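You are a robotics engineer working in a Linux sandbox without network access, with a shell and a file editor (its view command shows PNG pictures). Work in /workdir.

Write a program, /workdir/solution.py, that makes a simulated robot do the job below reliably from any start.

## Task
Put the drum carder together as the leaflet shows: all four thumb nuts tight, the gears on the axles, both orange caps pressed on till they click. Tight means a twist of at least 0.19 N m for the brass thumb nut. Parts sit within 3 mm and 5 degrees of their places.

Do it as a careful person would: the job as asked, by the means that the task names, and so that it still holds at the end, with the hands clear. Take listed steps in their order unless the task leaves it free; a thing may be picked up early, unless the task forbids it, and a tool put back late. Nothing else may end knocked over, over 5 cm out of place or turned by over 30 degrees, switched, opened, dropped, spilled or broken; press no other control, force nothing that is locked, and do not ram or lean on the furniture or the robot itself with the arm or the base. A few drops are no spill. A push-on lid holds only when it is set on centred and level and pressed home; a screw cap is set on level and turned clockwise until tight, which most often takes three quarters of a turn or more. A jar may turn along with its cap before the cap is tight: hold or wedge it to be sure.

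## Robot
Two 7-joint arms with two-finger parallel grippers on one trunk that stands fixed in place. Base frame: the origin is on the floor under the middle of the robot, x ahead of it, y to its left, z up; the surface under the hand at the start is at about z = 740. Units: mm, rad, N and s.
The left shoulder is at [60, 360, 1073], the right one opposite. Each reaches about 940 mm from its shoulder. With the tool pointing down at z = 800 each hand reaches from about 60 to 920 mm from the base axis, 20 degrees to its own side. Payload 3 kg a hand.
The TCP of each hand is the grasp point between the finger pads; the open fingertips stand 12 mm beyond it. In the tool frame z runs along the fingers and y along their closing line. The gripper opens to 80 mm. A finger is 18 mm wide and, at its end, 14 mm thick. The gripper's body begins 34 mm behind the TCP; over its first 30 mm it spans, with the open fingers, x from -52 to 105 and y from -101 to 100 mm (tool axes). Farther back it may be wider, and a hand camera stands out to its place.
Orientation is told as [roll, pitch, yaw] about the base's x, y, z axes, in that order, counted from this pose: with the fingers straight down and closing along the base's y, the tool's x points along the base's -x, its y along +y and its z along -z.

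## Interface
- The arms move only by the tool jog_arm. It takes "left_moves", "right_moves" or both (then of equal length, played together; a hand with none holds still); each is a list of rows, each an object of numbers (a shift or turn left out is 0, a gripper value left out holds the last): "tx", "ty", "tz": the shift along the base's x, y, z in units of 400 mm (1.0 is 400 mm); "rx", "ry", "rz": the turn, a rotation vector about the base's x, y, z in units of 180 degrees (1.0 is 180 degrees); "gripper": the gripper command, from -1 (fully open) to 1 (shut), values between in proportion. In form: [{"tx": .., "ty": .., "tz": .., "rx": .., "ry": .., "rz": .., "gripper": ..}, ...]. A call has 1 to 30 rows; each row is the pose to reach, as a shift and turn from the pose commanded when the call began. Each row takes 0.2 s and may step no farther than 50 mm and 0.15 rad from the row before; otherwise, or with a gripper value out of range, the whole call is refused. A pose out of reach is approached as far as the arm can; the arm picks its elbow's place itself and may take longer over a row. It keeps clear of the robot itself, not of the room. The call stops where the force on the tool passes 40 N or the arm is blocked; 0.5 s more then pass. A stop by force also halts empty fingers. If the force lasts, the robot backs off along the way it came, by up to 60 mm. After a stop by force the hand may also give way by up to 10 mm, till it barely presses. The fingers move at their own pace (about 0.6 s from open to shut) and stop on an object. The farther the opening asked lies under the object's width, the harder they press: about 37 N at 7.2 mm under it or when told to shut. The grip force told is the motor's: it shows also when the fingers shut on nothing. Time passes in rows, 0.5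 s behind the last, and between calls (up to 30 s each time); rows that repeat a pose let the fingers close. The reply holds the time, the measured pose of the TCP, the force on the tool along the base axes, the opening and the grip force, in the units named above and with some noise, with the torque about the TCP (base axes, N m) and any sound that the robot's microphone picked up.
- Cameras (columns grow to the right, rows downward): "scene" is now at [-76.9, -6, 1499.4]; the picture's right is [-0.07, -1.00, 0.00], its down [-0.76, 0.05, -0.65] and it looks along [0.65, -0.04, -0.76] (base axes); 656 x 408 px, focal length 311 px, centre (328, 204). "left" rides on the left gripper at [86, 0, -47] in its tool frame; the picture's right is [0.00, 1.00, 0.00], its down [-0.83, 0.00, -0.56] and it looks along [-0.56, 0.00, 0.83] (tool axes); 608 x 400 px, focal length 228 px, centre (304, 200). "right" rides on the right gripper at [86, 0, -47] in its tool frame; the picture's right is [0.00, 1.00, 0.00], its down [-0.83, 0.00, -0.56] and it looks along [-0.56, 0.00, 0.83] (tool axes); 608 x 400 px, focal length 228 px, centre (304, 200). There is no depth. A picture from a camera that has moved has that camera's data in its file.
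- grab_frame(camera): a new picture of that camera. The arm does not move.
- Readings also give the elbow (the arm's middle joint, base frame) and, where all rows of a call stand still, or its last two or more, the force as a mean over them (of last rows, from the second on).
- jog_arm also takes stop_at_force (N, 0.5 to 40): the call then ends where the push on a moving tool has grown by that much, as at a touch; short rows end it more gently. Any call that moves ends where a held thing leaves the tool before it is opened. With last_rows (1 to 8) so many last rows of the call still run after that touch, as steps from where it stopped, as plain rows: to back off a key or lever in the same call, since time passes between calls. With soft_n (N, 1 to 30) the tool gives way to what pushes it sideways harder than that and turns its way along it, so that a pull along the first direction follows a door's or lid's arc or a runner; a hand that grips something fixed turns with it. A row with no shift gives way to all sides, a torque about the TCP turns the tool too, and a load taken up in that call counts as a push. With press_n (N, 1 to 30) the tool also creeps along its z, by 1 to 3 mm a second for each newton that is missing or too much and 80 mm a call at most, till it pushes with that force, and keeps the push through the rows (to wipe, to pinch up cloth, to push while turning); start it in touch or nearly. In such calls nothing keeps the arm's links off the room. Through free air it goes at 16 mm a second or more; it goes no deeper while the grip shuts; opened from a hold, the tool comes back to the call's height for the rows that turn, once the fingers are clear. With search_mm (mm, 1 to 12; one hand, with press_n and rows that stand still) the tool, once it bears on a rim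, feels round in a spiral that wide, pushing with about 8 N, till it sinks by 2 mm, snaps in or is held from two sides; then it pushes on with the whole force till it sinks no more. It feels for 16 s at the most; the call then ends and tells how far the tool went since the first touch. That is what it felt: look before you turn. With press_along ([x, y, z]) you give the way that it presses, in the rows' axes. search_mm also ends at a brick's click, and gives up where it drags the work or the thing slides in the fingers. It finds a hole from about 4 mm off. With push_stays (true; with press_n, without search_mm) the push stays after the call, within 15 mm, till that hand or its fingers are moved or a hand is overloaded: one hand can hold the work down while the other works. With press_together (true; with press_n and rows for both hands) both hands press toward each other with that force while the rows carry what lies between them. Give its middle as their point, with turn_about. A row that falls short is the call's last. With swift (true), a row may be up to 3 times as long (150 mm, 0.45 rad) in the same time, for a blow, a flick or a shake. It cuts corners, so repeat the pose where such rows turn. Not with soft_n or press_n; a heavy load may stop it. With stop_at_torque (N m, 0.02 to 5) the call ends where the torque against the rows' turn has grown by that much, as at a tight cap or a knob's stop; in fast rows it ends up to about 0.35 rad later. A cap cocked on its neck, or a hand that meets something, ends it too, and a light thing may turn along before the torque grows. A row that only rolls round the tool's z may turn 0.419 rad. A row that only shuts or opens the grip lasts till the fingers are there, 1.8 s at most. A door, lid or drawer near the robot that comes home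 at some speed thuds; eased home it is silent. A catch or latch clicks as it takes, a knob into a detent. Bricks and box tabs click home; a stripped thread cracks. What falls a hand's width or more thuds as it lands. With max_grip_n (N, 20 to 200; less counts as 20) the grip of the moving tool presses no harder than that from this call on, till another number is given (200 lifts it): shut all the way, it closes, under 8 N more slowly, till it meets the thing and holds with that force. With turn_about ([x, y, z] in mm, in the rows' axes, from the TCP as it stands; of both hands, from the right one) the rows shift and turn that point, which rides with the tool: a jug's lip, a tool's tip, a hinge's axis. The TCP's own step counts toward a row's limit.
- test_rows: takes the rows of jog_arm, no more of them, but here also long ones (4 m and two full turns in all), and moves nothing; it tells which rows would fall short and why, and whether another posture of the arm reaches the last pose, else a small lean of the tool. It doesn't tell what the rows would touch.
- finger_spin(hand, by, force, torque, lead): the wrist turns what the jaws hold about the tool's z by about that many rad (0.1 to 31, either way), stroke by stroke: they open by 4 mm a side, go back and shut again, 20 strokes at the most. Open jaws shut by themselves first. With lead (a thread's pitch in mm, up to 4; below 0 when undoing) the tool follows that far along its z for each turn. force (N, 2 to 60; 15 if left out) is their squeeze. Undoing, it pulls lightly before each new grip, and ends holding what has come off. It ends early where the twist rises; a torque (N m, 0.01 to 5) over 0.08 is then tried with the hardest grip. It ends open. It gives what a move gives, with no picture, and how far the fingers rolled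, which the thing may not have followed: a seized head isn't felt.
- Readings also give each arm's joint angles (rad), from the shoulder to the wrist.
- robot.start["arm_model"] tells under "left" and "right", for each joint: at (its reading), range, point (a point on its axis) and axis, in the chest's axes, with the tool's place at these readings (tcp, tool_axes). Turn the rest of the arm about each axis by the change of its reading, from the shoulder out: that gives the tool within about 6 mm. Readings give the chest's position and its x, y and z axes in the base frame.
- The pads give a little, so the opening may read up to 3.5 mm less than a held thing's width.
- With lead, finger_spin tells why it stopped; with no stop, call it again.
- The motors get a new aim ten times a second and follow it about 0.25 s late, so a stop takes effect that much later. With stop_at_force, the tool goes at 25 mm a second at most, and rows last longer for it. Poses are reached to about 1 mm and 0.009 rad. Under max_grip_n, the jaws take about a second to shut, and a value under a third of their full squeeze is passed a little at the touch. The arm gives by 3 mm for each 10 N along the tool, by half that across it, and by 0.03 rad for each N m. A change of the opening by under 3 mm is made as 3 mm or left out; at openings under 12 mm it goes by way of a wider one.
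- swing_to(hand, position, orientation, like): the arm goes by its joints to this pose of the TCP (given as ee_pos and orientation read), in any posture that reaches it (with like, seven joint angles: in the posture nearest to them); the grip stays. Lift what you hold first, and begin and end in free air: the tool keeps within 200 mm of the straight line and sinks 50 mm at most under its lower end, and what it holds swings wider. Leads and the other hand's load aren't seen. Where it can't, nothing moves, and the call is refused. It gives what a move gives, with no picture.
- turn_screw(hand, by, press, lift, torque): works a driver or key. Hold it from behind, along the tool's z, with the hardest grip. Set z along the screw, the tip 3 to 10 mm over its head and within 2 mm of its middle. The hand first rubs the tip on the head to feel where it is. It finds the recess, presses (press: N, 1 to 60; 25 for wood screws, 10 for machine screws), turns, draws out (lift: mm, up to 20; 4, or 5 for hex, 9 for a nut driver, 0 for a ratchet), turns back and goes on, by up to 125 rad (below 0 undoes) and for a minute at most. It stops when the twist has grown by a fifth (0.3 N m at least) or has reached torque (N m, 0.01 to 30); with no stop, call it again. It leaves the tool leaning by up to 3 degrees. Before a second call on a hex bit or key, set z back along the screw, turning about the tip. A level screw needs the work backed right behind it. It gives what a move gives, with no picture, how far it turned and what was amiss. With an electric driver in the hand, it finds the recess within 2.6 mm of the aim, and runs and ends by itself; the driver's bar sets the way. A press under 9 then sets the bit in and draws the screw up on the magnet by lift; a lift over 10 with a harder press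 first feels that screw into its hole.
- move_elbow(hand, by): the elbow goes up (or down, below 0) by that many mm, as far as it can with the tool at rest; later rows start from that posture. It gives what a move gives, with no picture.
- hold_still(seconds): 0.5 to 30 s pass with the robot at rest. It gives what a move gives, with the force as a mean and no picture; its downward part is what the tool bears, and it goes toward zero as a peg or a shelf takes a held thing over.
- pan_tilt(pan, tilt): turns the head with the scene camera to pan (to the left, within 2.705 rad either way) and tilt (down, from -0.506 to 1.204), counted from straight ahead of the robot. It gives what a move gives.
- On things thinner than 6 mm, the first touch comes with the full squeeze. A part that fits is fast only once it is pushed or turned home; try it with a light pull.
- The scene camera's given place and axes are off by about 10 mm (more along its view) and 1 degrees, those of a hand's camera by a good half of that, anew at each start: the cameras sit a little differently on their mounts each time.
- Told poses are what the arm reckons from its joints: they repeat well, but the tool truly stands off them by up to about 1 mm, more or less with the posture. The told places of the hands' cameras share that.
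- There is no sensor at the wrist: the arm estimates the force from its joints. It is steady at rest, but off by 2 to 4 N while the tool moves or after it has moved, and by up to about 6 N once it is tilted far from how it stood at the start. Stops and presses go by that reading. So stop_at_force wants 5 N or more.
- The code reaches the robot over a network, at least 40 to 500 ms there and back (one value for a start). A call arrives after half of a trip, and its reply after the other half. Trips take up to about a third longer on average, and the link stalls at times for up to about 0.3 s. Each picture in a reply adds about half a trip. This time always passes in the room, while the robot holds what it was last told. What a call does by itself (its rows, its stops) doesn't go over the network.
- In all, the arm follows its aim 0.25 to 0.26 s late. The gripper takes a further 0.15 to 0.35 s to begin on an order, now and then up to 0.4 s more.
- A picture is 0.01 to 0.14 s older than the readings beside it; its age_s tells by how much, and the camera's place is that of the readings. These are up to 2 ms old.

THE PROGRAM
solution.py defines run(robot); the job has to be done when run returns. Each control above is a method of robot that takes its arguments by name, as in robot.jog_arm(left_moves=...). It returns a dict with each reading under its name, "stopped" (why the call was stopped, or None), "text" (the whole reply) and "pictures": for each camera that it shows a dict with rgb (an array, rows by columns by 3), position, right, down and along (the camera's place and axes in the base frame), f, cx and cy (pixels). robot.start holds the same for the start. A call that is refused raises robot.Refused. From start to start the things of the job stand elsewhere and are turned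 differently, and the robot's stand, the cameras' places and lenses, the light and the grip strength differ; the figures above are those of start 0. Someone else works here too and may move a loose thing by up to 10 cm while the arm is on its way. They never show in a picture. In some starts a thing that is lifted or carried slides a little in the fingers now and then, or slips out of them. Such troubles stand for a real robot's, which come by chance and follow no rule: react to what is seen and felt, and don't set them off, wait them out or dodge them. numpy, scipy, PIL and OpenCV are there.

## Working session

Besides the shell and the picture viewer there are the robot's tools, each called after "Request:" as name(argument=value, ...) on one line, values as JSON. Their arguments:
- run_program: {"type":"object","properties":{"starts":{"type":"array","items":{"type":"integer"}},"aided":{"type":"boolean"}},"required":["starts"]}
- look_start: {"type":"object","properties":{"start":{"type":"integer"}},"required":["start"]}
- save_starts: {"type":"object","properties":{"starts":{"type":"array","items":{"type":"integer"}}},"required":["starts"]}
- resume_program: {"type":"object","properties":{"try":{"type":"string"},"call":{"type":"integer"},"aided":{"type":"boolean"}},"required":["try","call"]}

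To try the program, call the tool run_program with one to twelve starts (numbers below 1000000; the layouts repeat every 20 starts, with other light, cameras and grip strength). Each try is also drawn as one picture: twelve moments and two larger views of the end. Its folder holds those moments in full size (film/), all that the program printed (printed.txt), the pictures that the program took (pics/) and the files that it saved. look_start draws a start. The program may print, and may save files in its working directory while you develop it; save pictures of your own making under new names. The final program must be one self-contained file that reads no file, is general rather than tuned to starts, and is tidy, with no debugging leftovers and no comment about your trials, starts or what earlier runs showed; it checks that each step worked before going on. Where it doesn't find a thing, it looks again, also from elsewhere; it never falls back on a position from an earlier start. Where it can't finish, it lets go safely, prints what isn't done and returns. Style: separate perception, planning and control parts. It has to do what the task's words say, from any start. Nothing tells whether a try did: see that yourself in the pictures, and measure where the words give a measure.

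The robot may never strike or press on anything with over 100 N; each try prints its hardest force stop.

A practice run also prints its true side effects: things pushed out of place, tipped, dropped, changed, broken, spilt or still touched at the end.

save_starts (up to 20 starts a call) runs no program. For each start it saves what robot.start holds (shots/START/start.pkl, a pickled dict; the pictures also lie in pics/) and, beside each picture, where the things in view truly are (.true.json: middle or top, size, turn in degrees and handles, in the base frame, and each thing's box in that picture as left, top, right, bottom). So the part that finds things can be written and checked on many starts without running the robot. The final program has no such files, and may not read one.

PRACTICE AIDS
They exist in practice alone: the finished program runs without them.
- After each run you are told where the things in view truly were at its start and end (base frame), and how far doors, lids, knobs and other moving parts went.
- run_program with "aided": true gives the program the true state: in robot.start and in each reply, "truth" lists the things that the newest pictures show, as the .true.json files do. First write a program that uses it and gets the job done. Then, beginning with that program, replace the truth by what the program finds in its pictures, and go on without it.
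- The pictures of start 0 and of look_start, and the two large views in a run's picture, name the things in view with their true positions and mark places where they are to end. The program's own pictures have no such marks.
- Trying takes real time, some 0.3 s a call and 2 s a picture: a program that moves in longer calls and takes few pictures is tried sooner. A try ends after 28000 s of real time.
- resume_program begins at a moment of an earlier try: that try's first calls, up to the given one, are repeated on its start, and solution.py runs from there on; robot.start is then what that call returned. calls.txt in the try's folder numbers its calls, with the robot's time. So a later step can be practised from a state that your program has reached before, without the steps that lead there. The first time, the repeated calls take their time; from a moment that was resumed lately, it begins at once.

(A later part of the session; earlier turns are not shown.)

```bash
cd /workdir; ls dev dev/src; wc -l dev/src/*.py; cat dev/src/a_geometry.py
```

```text
dev:
base.py
cal0.py
exp_ctl.py
last.sh
m1.txt
m_survey.txt
mk.sh
mk2.sh
off.py
quiet.txt
sheet.py
src
state_111.2.pkl
state_156.5.pkl
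state_208.3.pkl
state_23.8.pkl
state_255.2.pkl
state_295.9.pkl
state_302.9.pkl
state_338.0.pkl
state_352.4.pkl
state_378.9.pkl
state_407.8.pkl
state_41.9.pkl
state_418.8.pkl
state_447.4.pkl
state_475.6.pkl
state_48.3.pkl
state_49.0.pkl
state_567.0.pkl
state_631.9.pkl
state_677.1.pkl
state_75.5.pkl
state_89.7.pkl
t1.py
tools.py

dev/src:
a_geometry.py
b_models.py
c_edges.py
d_calibration.py
f_reach.py
h_control.py
  267 dev/src/a_geometry.py
  134 dev/src/b_models.py
  192 dev/src/c_edges.py
   63 dev/src/d_calibration.py
   85 dev/src/f_reach.py
   76 dev/src/h_control.py
  817 total
import copy
import itertools
from dataclasses import dataclass, field

import cv2
import numpy as np
from scipy.optimize import least_squares
from scipy.spatial.transform import Rotation


# =====================================================================================
# Geometry: poses are 4 x 4 matrices, lengths are in mm
# =====================================================================================

EX, EY, EZ = np.eye(3)


def unit(v):
    v = np.asarray(v, float)
    return v / np.maximum(np.linalg.norm(v, axis=-1, keepdims=True), 1e-12)


def pose(position=(0, 0, 0), rotation=np.eye(3)):
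    T = np.eye(4)
    T[:3, :3], T[:3, 3] = rotation, position
    return T


def shift(x=0.0, y=0.0, z=0.0):
    return pose((x, y, z))


def turn(axis, degrees):
    return pose(rotation=Rotation.from_rotvec(unit(axis) * np.radians(degrees)).as_matrix())


def inverse(T):
    return pose(-T[:3, :3].T @ T[:3, 3], T[:3, :3].T)


def apply(T, points):
    return np.asarray(points, float) @ T[:3, :3].T + T[:3, 3]


def moved(T, offset):
    """T shifted along the base axes."""
    return pose(T[:3, 3] + offset, T[:3, :3])


def twisted(T, twist):
    """T shifted by twist[:3] and turned about its own origin by twist[3:], in base axes."""
    return pose(T[:3, 3] + twist[:3], Rotation.from_rotvec(twist[3:]).as_matrix() @ T[:3, :3])


def twist_between(A, B):
    return np.r_[B[:3, 3] - A[:3, 3], Rotation.from_matrix(B[:3, :3] @ A[:3, :3].T).as_rotvec()]


def gap(A, B):
    """Distance in mm and angle in degrees between two poses."""
    twist = twist_between(A, B)
    return np.linalg.norm(twist[:3]), np.degrees(np.linalg.norm(twist[3:]))


def angle(a, b):
    return np.degrees(np.arccos(np.clip(unit(a) @ unit(b), -1, 1)))


def heading(v):
    return np.degrees(np.arctan2(v[1], v[0]))


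def wrap(degrees):
    return (degrees + 180) % 360 - 180


def nearest_rotation(M):
    u, _, vt = np.linalg.svd(M)
    return u @ vt


def aligned(T, own_axis, direction):
    """T turned about its origin by the least angle that lays own_axis along direction."""
    now = T[:3, :3] @ own_axis
    normal = np.cross(now, unit(direction))
    if np.linalg.norm(normal) < 1e-9:
        normal = np.cross(now, np.roll(np.abs(now), 1) + [0.3, 0.2, 0.1])
    return twisted(T, np.r_[0, 0, 0, unit(normal) * np.radians(angle(now, direction))])


def spread(length, step):
    """Evenly spaced midpoints of an interval that is centred on zero."""
    count = max(1, int(round(length / step)))
    return ((np.arange(count) + 0.5) / count - 0.5) * length


class Box:
    """A block between two limits on each axis. Only outlined solids have edges to match."""

    def __init__(self, x, y, z, colour=None, outlined=True):
        limits = np.array([x, y, z], float)
        self.centre, self.half = limits.mean(1), np.abs(limits[:, 1] - limits[:, 0]) / 2
        self.colour, self.outlined = colour, outlined

    def distance(self, points):
        q = np.abs(points - self.centre) - self.half
        return np.linalg.norm(np.maximum(q, 0), axis=-1) + np.minimum(q.max(-1), 0)

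    def blocks(self, points, eye):
        ray = eye - points
        ray = np.where(np.abs(ray) < 1e-9, 1e-9, ray)
        a = (self.centre - self.half - points) / ray
        b = (self.centre + self.half - points) / ray
        return np.maximum(np.minimum(a, b).max(-1), 0) < np.minimum(np.maximum(a, b).min(-1), 1)

    def surface(self, step):
        """Points on the faces, with their normals."""
        points, normals = [], []
        for k, side in itertools.product(range(3), (-1, 1)):
            axes = [[side * h] if i == k else spread(2 * h, step) for i, h in enumerate(self.half)]
            grid = np.stack(np.meshgrid(*axes), -1).reshape(-1, 3)
            points.append(self.centre + grid)
            normals.append(np.tile(side * np.eye(3)[k], (len(grid), 1)))
        return np.vstack(points), np.vstack(normals)

    def hull(self, step):
        """Points on the faces, edges and corners."""
        axes = [np.linspace(-h, h, int(np.ceil(2 * h / step)) + 1) for h in self.half]
        grid = np.stack(np.meshgrid(*axes), -1).reshape(-1, 3)
        return self.centre + grid[(np.abs(grid) > self.half - 1e-6).any(1)]

    def edges(self, eye, step):
        """Edges that face the eye: points, tangents, outward directions, and if on the outline."""
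        found = []
        for k, si, sj in itertools.product(range(3), (-1, 1), (-1, 1)):
            i, j = (k + 1) % 3, (k + 2) % 3
            ni, nj, along = si * np.eye(3)[i], sj * np.eye(3)[j], np.eye(3)[k]
            points = (self.centre + ni * self.half[i] + nj * self.half[j]
                      + spread(2 * self.half[k] - 1, step)[:, None] * along)
            found.append(facing_edge(points, along, ni, nj, 2 * self.half[j], 2 * self.half[i], eye))
        return found


class Rod:
    """A cylinder along axis 0, 1 or 2, between two limits, through the point centre."""

    def __init__(self, axis, radius, limits, centre=(0, 0, 0), colour=None, outlined=True, ends=(-1, 1)):
        self.axis, self.a, self.b = np.roll(np.eye(3), -axis, 0)
        self.radius, self.half = radius, abs(limits[1] - limits[0]) / 2
        self.centre = np.array(centre, float)
        self.centre[axis] = np.mean(limits)
        self.colour, self.outlined, self.ends = colour, outlined, ends

    def distance(self, points):
        d = points - self.centre
        q = np.stack([np.hypot(d @ self.a, d @ self.b) - self.radius, np.abs(d @ self.axis) - self.half], -1)
        return np.linalg.norm(np.maximum(q, 0), axis=-1) + np.minimum(q.max(-1), 0)

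    def blocks(self, points, eye):
        frame = np.stack([self.a, self.b, self.axis], 1)
        start, ray = (points - self.centre) @ frame, (eye - points) @ frame
        ray = np.where(np.abs(ray) < 1e-9, 1e-9, ray)
        square = (ray[..., :2] ** 2).sum(-1)
        middle = -(start[..., :2] * ray[..., :2]).sum(-1) / square
        reach = middle ** 2 - ((start[..., :2] ** 2).sum(-1) - self.radius ** 2) / square
        root = np.sqrt(np.maximum(reach, 0))
        a, b = (-self.half - start[..., 2]) / ray[..., 2], (self.half - start[..., 2]) / ray[..., 2]
        first = np.maximum(np.maximum(middle - root, np.minimum(a, b)), 0)
        return (reach > 0) & (first < np.minimum(np.minimum(middle + root, np.maximum(a, b)), 1))

    def ring(self, radius, step):
        turns = spread(2 * np.pi, min(step / max(radius, 1e-6), 0.55))
        return np.cos(turns)[:, None] * self.a + np.sin(turns)[:, None] * self.b

    def surface(self, step):
        out = self.ring(self.radius, step)
        levels = spread(2 * self.half, step)
        points = [self.centre + out * self.radius + h * self.axis for h in levels]
        normals = [out] * len(levels)
        for side, r in itertools.product((-1, 1), spread(self.radius, step) + self.radius / 2):
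            points.append(self.centre + self.ring(r, step) * r + side * self.half * self.axis)
            normals.append(np.tile(side * self.axis, (len(points[-1]), 1)))
        return np.vstack(points), np.vstack(normals)

    def hull(self, step):
        rim = self.centre + self.ring(self.radius, step) * self.radius
        return np.vstack([self.surface(step)[0], rim + self.half * self.axis, rim - self.half * self.axis])

    def edges(self, eye, step):
        out = self.ring(self.radius, step)
        found = [facing_edge(self.centre + out * self.radius + side * self.half * self.axis,
                             np.cross(self.axis, out), out, side * self.axis,
                             2 * self.half, 2 * self.radius, eye) for side in self.ends]
        x, y = (eye - self.centre) @ self.a, (eye - self.centre) @ self.b
        if np.hypot(x, y) > 1.2 * self.radius:
            for side in (-1, 1):
                t = np.arctan2(y, x) + side * np.arccos(self.radius / np.hypot(x, y))
                normal = np.cos(t) * self.a + np.sin(t) * self.b
                points = self.centre + normal * self.radius + spread(2 * self.half, step)[:, None] * self.axis
                found.append(np.hstack([points, np.tile(np.r_[self.axis, normal, 1], (len(points), 1))]))
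        return found


def facing_edge(points, tangent, n1, n2, width1, width2, eye):
    """Rows of point, tangent, outward direction and outline flag for an edge between two faces.

    A crease is left out where one of its faces is too narrow in view to tell its edges apart."""
    tangent, n1, n2 = (np.broadcast_to(v, points.shape) for v in (tangent, n1, n2))
    sight = eye - points
    distance = np.linalg.norm(sight, axis=1)
    w1, w2 = ((n * sight).sum(1) * w / distance ** 2 for n, w in ((n1, width1), (n2, width2)))
    outline = (w1 > 0) != (w2 > 0)
    keep = outline | (np.minimum(w1, w2) > 0.013)
    return np.hstack([points, tangent, unit(n1 + n2), outline[:, None]])[keep]


class Mark:
    """An outline on a face: a hole's mouth or the border of an inlay."""

    def __init__(self, points, tangents, normal):
        self.points, self.tangents, self.normal = points, tangents, np.array(normal, float)

    @classmethod
    def circle(cls, centre, normal, radius):
        rod = Rod(int(np.argmax(np.abs(normal))), radius, (0, 0))
        out = rod.ring(radius, 2.0)
        return cls(np.array(centre, float) + out * radius, np.cross(rod.axis, out), normal)

    @classmethod
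    def line(cls, corners, normal, step=4.0):
        points, tangents = [], []
        for a, b in zip(np.array(corners[:-1], float), np.array(corners[1:], float)):
            places = spread(np.linalg.norm(b - a) - 1, step)
            points.append((a + b) / 2 + places[:, None] * unit(b - a))
            tangents.append(np.tile(unit(b - a), (len(places), 1)))
        return cls(np.vstack(points), np.vstack(tangents), normal)

    def edges(self, eye, step):
        rows = np.hstack([self.points, self.tangents, np.tile(np.r_[self.normal, 0], (len(self.points), 1))])
        return [rows[unit(eye - self.points) @ self.normal > 0.3]]


class Shape:
    """A rigid thing made of solids, with marks on their faces and cuts where edges are missing."""

    def __init__(self, solids, marks=(), cuts=(), bulk=(), step=4.0):
        self.solids, self.marks, self.cuts, self.step = list(solids), list(marks), list(cuts), step
        self.body = self.solids + list(bulk)
        self.points = np.vstack([s.hull(6.0) for s in self.body])
        self.low, self.high = self.points.min(0), self.points.max(0)
        self.centre = (self.low + self.high) / 2
        self.radius = np.linalg.norm(self.points - self.centre, axis=1).max()

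    def distance(self, points):
        return np.min([s.distance(points) for s in self.body], 0)

    def blocks(self, points, eye):
        return np.any([s.blocks(points, eye) for s in self.solids], 0)

    def edges(self, eye):
        """The edge samples that the shape itself does not hide from the eye."""
        rows = np.vstack([e for s in self.solids if s.outlined for e in s.edges(eye, self.step)]
                         + [np.zeros((0, 10))])
        for cut in self.cuts:
            rows = rows[cut.distance(rows[:, :3]) > 0]
        rows = np.vstack([rows] + [e for m in self.marks for e in m.edges(eye, self.step)])
        return rows[~self.blocks(rows[:, :3] + 0.6 * rows[:, 6:9], eye)]
```

```bash
cd /workdir; cat dev/src/b_models.py; cat dev/src/c_edges.py
```

```text
# =====================================================================================
# The kit and the hand. The carder's frame lies on top of the base, amid the four studs:
# x runs from the chute to the brush, y from the front to the back, z up. Every part is
# described as it stands in the finished carder, about an origin of its own.
# =====================================================================================

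UP, DOWN = (0, 0, 1), (0, 0, -1)
STUD_X, STUD_Y, STUD_TOP = 76.0, 34.0, 102.0
PIN_X, PIN_Y, PIN_TOP = -102.0, 12.0, 12.0
BASE_THICKNESS = 14.5
WALL_TOP, RAIL_TOP, BAR_TOP = 62.0, 76.0, 86.0
SMALL_AXLE_X, LARGE_AXLE_X, AXLE_Z, AXLE_TIP = -51.0, 18.0, 56.5, -90.5
NOTCH, NOTCH_DEPTH = 5.4, 10.5


def base_shape(D={}):
    g = lambda k, v: D.get(k, v)
    x0, x1, y, t = g('x0', -122.0), g('x1', 122.0), g('y', 52.0), g('t', BASE_THICKNESS)
    solids = [Box((x0, x1), (-y, y), (-t, 0), "wood")]
    solids += [Rod(2, g('r', 2.9), (0, g('top', STUD_TOP)), (sx * g('sx', STUD_X), sy * g('sy', STUD_Y), 0), "steel", ends=(1,))
               for sx, sy in itertools.product((-1, 1), (-1, 1))]
    solids += [Rod(2, g('pr', 2.9), (0, g('pt', PIN_TOP)), (g('px', PIN_X), sy * g('py', PIN_Y), 0), "steel", ends=(1,)) for sy in (-1, 1)]
    a, b, c, d = g('a', -36.0), g('b', 36.0), g('c', -14.0), g('d', -3.5)
    label = Mark.line([(a, -y, c), (b, -y, c), (b, -y, d), (a, -y, d), (a, -y, c)], (0, -1, 0))
    return Shape(solids, [label], step=5.0)


def holes(places, top, bottom, radius=3.5):
    return [Mark.circle((x, y, z), normal, radius) for x, y in places for z, normal in ((top, UP), (bottom, DOWN))]


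def wall_shape(D={}):
    g = lambda k, v: D.get(k, v)
    l, t, h = g('l', 88), g('t', 7), g('h', 31)
    n, nd = g('n', NOTCH), g('nd', NOTCH_DEPTH)
    marks, cuts = holes([(-g('hx', STUD_X), 0), (g('hx', STUD_X), 0)], h, -h, g('hr', 3.2)), []
    for x in (g('x1', SMALL_AXLE_X), g('x2', LARGE_AXLE_X)):
        cuts.append(Box((x - n, x + n), (-8, 8), (h - nd, h + 1)))
        marks += [Mark.line([(x + s * n, -t, h), (x + s * n, t, h)], UP) for s in (-1, 1)]
        w, d = g('w', 11.5), g('d', 19)
        marks += [Mark.line([(x - w, s * t, h), (x - w, s * t, h - d), (x + w, s * t, h - d), (x + w, s * t, h)], (0, s, 0))
                  for s in (-1, 1)]
    return Shape([Box((-l, l), (-t, t), (-h, h), "walnut")], marks, cuts)


def rail_shape(D={}):
    g = lambda k, v: D.get(k, v)
    l, t, h = g('l', 88), g('t', 7), g('h', 7)
    return Shape([Box((-l, l), (-t, t), (-h, h), "green")], holes([(-g('hx', STUD_X), 0), (g('hx', STUD_X), 0)], h, -h, g('hr', 3.2)))


def guard_shape(D={}):
    g = lambda k, v: D.get(k, v)
    t, l, h = g('t', 7), g('l', 44), g('h', 5)
    return Shape([Box((-t, t), (-l, l), (-h, h), "red"), Box((t, g('px', 28)), (-g('py', 25), g('py', 25)), (-h, g('pz', 0)), "red")],
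                 holes([(0, -g('hy', STUD_Y)), (0, g('hy', STUD_Y))], h, -h, g('hr', 3.2)))


def brush_shape(D={}):
    g = lambda k, v: D.get(k, v)
    t, l, h = g('t', 7), g('l', 44), g('h', 5)
    return Shape([Box((-t, t), (-l, l), (-h, h), "wood"), Box((g('px', -14), -t), (-g('py', 23), g('py', 23)), (g('p0', -4), g('p1', 3)), "black")],
                 holes([(0, -g('hy', STUD_Y)), (0, g('hy', STUD_Y))], h, -h, g('hr', 3.2)))


def chute_shape(D={}):
    g = lambda k, v: D.get(k, v)
    bx, by, z0, z1, z2 = g('bx', 14), g('by', 22), g('z0', 32.5), g('z1', 34), g('z2', 44)
    x0, x1, x2, y = g('x0', -20), g('x1', 38), g('x2', 20), g('y', 25)
    return Shape([Box((-bx, bx), (-by, by), (0, z0), "wood"), Box((x0, x1), (-y, y), (z0, z1), "steel"),
                  Box((x0, x2), (-y, -y + 1.5), (z1, z2), "steel"), Box((x0, x2), (y - 1.5, y), (z1, z2), "steel")], step=3.0)


def drum_shape(radius, colour):
    """radius is that of the wooden core. Cloth and wire teeth lie around it."""
    return Shape([Rod(1, radius + 1.3, (-22, 22), colour=colour), Rod(1, radius, (-24.1, 24.1), colour="wood"),
                  Rod(1, 8, (-25.3, 25.3), outlined=False),
                  Rod(1, 4.7, (AXLE_TIP + 0.5, -25.3), colour="steel", ends=(-1,)),
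                  Rod(1, 4.7, (25.3, 42), colour="steel", ends=(1,))],
                 bulk=[Rod(1, radius + 6, (-25, 25))], step=3.0)


def gear_shape(radius, colour, crank=False):
    solids = [Rod(1, radius, (-5.1, 5.1), colour=colour), Rod(1, 10.8, (-17.7, -5), colour=colour, ends=(-1,)),
              Rod(1, 10.8, (5, 17.6), colour=colour, ends=(1,))]
    if crank:
        solids += [Box((-6, 6), (-17.7, -12.5), (-45.5, -8), colour), Rod(1, 6.7, (-47.5, -17.7), (0, 0, -39.2), "wood", ends=(-1,))]
    return Shape(solids, [Mark.circle((0, -17.7, 0), (0, -1, 0), 5), Mark.circle((0, 17.6, 0), (0, 1, 0), 5)], step=3.0)


def nut_shape(D={}):
    g = lambda k, v: D.get(k, v)
    return Shape([Rod(2, g('r', 12.5), (g('z0', -2.3), 7), colour="brass"), Rod(2, g('br', 7), (-7, g('z0', -2.3)), colour="brass", ends=(-1,))],
                 holes([(0, 0)], 7, -7, g('hr', 2.7)), step=2.5)


def cap_shape(D={}):
    g = lambda k, v: D.get(k, v)
    h = g('h', 8)
    return Shape([Rod(1, g('r', 8.3), (-h, h), colour="orange")], [Mark.circle((0, h, 0), (0, 1, 0), g('hr', 5.3))], step=2.0)


def finger_shape(width):
    """Both fingers in the tool frame."""
    solids = []
    for s in (-1, 1):
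        inner = width / 2
        solids += [Box((-9, 9), (s * inner, s * (inner + 14)), (-6, 12)),
                   Box((-9.5, 9.5), (s * (inner + 7), s * (inner + 20)), (-14, -6)),
                   Box((-10, 10), (s * (inner + 11), s * (inner + 25)), (-22, -14)),
                   Box((-10.5, 10.5), (s * (inner + 8), s * (inner + 26)), (-34, -22))]
    return Shape(solids)


def pad_outline(width):
    """The edges of the finger pads that the hand's camera sees, in the tool frame."""
    marks = []
    for s in (-1, 1):
        for normal, *ends in ((EX, (8.9, 2, 10.25), (8.9, 12, 10.25)), (EX, (8.9, 9.3, 9.2), (8.9, 9.3, -4.2)),
                              (EX, (8.9, 14.33, 8.2), (8.9, 14.33, -4.2)), (-EZ, (8.9, 7.97, -5.25), (-7.7, 7.97, -5.25)),
                              (-EZ, (-7.73, 2, -5.25), (-7.73, 7.5, -5.25))):
            marks.append(Mark.line([(x, s * (width / 2 + y), z) for x, y, z in ends], normal, 1.0))
    return Shape([Box((-1, 1), (-1, 1), (-40, -38), outlined=False)], marks)


def hand_shape(width):
    """The fingers, the gripper's body, its camera and the wrist in the tool frame."""
    return Shape(finger_shape(width).solids + [
        Box((-21, 21), (-101, 101), (-50, -34)), Box((-26, 26), (-102, 102), (-75, -50)),
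        Box((-32, 32), (-102, 102), (-104, -75)), Box((-52, -26), (-18, 18), (-82, -45)),
        Box((78, 107), (-15, 15), (-84, -49)), Box((26, 78), (-15, 15), (-110, -60)),
        Rod(2, 48, (-150, -104)), Rod(2, 85, (-260, -150))])


# =====================================================================================
# Perception: cameras
# =====================================================================================

CAMERA_MOUNT = shift(86, 0, -47) @ turn(EZ, 90) @ turn(EX, -34.2)


def slipped(error):
    return twisted(np.eye(4), error)


class Camera:
    """How a camera truly sits, as a shift and turn from its told place, in its own axes."""

    def __init__(self):
        self.error = np.zeros(6)

    @property
    def error(self):
        return self._error

    @error.setter
    def error(self, error):
        self._error, self.slip = error, slipped(error)


class View:
    """One picture, with the place of its camera and of the hand that carries it."""

    def __init__(self, picture, camera, tool=None, width=80.0):
        self.rgb = np.asarray(picture["rgb"], np.uint8)
        self.told = pose(picture["position"], nearest_rotation(
            np.column_stack([picture["right"], picture["down"], picture["along"]])))
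        self.f, self.centre = float(picture["f"]), np.array([picture["cx"], picture["cy"]]) - 0.5
        self.size = np.array(self.rgb.shape[1::-1])
        self.camera, self.tool, self.width = camera, tool, width
        self.carried, self.cache = [], {}

    def frame(self, error=None):
        return self.told @ (self.camera.slip if error is None else slipped(error))

    @property
    def eye(self):
        return self.frame()[:3, 3]

    def project(self, points):
        """Pixels and depths of points in the base frame."""
        T = self.frame()
        local = (np.asarray(points, float) - T[:3, 3]) @ T[:3, :3]
        depth = local[..., 2]
        return self.centre + self.f * local[..., :2] / np.maximum(depth, 1.0)[..., None], depth

    def rays(self, pixels, error=None):
        flat = (np.asarray(pixels, float) - self.centre) / self.f
        return unit(np.concatenate([flat, np.ones_like(flat[..., :1])], -1) @ self.frame(error)[:3, :3].T)

    def at_height(self, pixels, z):
        rays = self.rays(pixels)
        return self.eye + rays * ((z - self.eye[2]) / np.minimum(rays[..., 2], -1e-3))[..., None]

    def contains(self, pixels, depth, margin=3):
        return (depth > 20) & ((pixels >= margin) & (pixels < self.size - 1 - margin)).all(-1)

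    def remembered(self, name, make):
        if name not in self.cache:
            self.cache[name] = make()
        return self.cache[name]

    @property
    def tones(self):
        """Brightness and two colour differences, lightly smoothed, for finding edges."""
        def make():
            root = np.sqrt(self.rgb.astype(np.float32) + 12)
            r, g, b = cv2.split(root * (10 / np.median(root)))
            return cv2.merge([cv2.GaussianBlur((r + g + b) / 3, (0, 0), 0.5),
                              cv2.GaussianBlur(r - g, (0, 0), 0.7), cv2.GaussianBlur((r + g) / 2 - b, (0, 0), 0.7) * 0.7])
        return self.remembered("tones", make)

    @property
    def own_hand(self):
        """True where the picture shows the fingers or the gripper's body."""
        def make():
            mask = np.zeros(self.rgb.shape[:2], np.uint8)
            if self.tool is not None:
                for solid in finger_shape(self.width).solids + [Box((-21, 21), (-101, 101), (-36, -34))]:
                    pixels, _ = self.project(apply(self.tool, solid.hull(300.0)))
                    cv2.fillConvexPoly(mask, cv2.convexHull(np.round(pixels).astype(np.int32)), 1)
                mask = cv2.dilate(mask, np.ones((9, 9), np.uint8))
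            return mask > 0
        return self.remembered("hand", make)

    def shows(self, points, others=()):
        """Which points lie in the picture, hidden neither by the hand nor by the others."""
        pixels, depth = self.project(points)
        shown = self.contains(pixels, depth)
        columns, rows = np.round(pixels[shown]).astype(int).T
        shown[shown] = ~self.own_hand[rows, columns]
        eye = self.eye
        for shape, T in others:
            if shown.any():
                back = inverse(T)
                shown[shown] = ~shape.blocks(apply(back, points[shown]), apply(back, eye))
        return shown


def sample(image, pixels):
    flat = pixels.reshape(-1, 2).astype(np.float32)
    padded = np.resize(flat, (-(-len(flat) // 256) * 256, 2)).reshape(-1, 256, 2)
    values = cv2.remap(image, padded[..., 0], padded[..., 1], cv2.INTER_LINEAR, borderMode=cv2.BORDER_REPLICATE)
    return values.reshape((-1,) + image.shape[2:])[:len(flat)].reshape(pixels.shape[:-1] + image.shape[2:])


# =====================================================================================
# Perception: fitting a shape to the edges in the pictures
# =====================================================================================

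class EdgeSearch:
    """The picture's edges that lie near a shape's edges, searched across each of them."""
    PEAKS, STRIDE, FAINT = 4, 0.5, 0.14

    def __init__(self, view, shape, T, others, reach):
        rows = shape.edges(apply(inverse(T), view.eye))
        points = apply(T, rows[:, :3])
        lifted = points + 0.6 * rows[:, 6:9] @ T[:3, :3].T
        pixels, _ = view.project(points)
        along = view.project(points + 0.5 * rows[:, 3:6] @ T[:3, :3].T)[0] - pixels
        others = list(others) + [load for load in view.carried if load[0] is not shape]
        keep = view.shows(lifted, others) & (np.linalg.norm(along, axis=1) > 0.08)
        self.view, self.local, self.pixels = view, rows[keep, :3], pixels[keep]
        if not keep.any():
            return
        along = unit(along[keep])
        self.across = np.column_stack([-along[:, 1], along[:, 0]])
        steps = np.arange(-reach - 1.5, reach + 1.6, self.STRIDE)
        grid = (self.pixels[:, None, None] + steps[:, None, None] * self.across[:, None, None]
                + np.array([-1.6, -0.8, 0, 0.8, 1.6])[:, None] * along[:, None, None])
        profile = sample(view.tones, grid).mean(2)
        slope = np.linalg.norm(profile[:, 3:] - profile[:, :-3], axis=2) / (3 * self.STRIDE)
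        left, middle, right = slope[:, :-2], slope[:, 1:-1], slope[:, 2:]
        places = (steps[2:-3] + self.STRIDE / 2
                  + self.STRIDE * np.clip(0.5 * (right - left) / np.maximum(2 * middle - left - right, 1e-6), -1, 1))
        height = np.where((middle >= left) & (middle > right), middle, 0)
        best = np.argsort(-height, 1)[:, :self.PEAKS]
        height = np.take_along_axis(height, best, 1)
        self.places = np.take_along_axis(places, best, 1)
        self.strength = height ** 2 / (height ** 2 + self.FAINT ** 2) * np.sqrt(height / (height[:, :1] + 1e-6))

    def misfit(self, T, blur, local=None):
        """Distance of each sample to its likely edge, its weight, and its derivative by a twist of T."""
        points = apply(T, self.local if local is None else local)
        pixels, depth = self.view.project(points)
        away = self.places - ((pixels - self.pixels) * self.across).sum(1)[:, None]
        belief = self.strength * np.exp(-0.5 * (away / blur) ** 2)
        total = belief.sum(1)
        flat = (pixels - self.view.centre) / self.view.f
        push = np.column_stack([self.across, -(self.across * flat).sum(1)]) * (self.view.f / depth)[:, None]
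        push = push @ self.view.frame()[:3, :3].T
        return ((belief * away).sum(1) / (total + 1e-9), total / (total + 0.25),
                np.hstack([push, np.cross(points - T[:3, 3], push)]))


@dataclass
class Fit:
    pose: np.ndarray
    score: float
    count: int
    spread: np.ndarray


def fit_edges(shape, start, views, others=(), slack=(5, 5, 5, 5, 5, 5), reaches=(5, 3, 2), expected=None, axes=np.eye(3)):
    """The pose near start at which the shape's edges match the pictures best.

    slack is how far the pose may lie from the expected one (mm and degrees along the base axes).
    The score is the share of the edges that were found, between 0 and 1."""
    axes = np.kron(np.eye(2), axes)
    stiffness = axes @ np.diag(1 / (np.array(slack, float) * np.r_[1, 1, 1, np.radians([1, 1, 1])]) ** 2) @ axes.T
    expected = start if expected is None else expected
    T, searches, normal = start, [], stiffness
    for reach in reaches:
        searches = [s for s in (EdgeSearch(v, shape, T, others, reach) for v in views) if len(s.local)]
        if not searches:
            return Fit(start, 0.0, 0, np.array(slack, float))
        for blur in np.geomspace(0.6 * reach, max(0.3 * reach, 0.7), 5):
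            away, weight, change = (np.concatenate(x) for x in zip(*(s.misfit(T, blur) for s in searches)))
            weighted = change * weight[:, None]
            normal = weighted.T @ change + stiffness
            T = twisted(T, np.linalg.solve(normal, weighted.T @ away + stiffness @ twist_between(T, expected)))
    weight = np.concatenate([s.misfit(T, 0.7)[1] for s in searches])
    doubt = np.sqrt(np.diag(axes.T @ np.linalg.inv(normal) @ axes))
    return Fit(T, float(weight.mean() / 0.8), len(weight), np.r_[doubt[:3], np.degrees(doubt[3:])])
```

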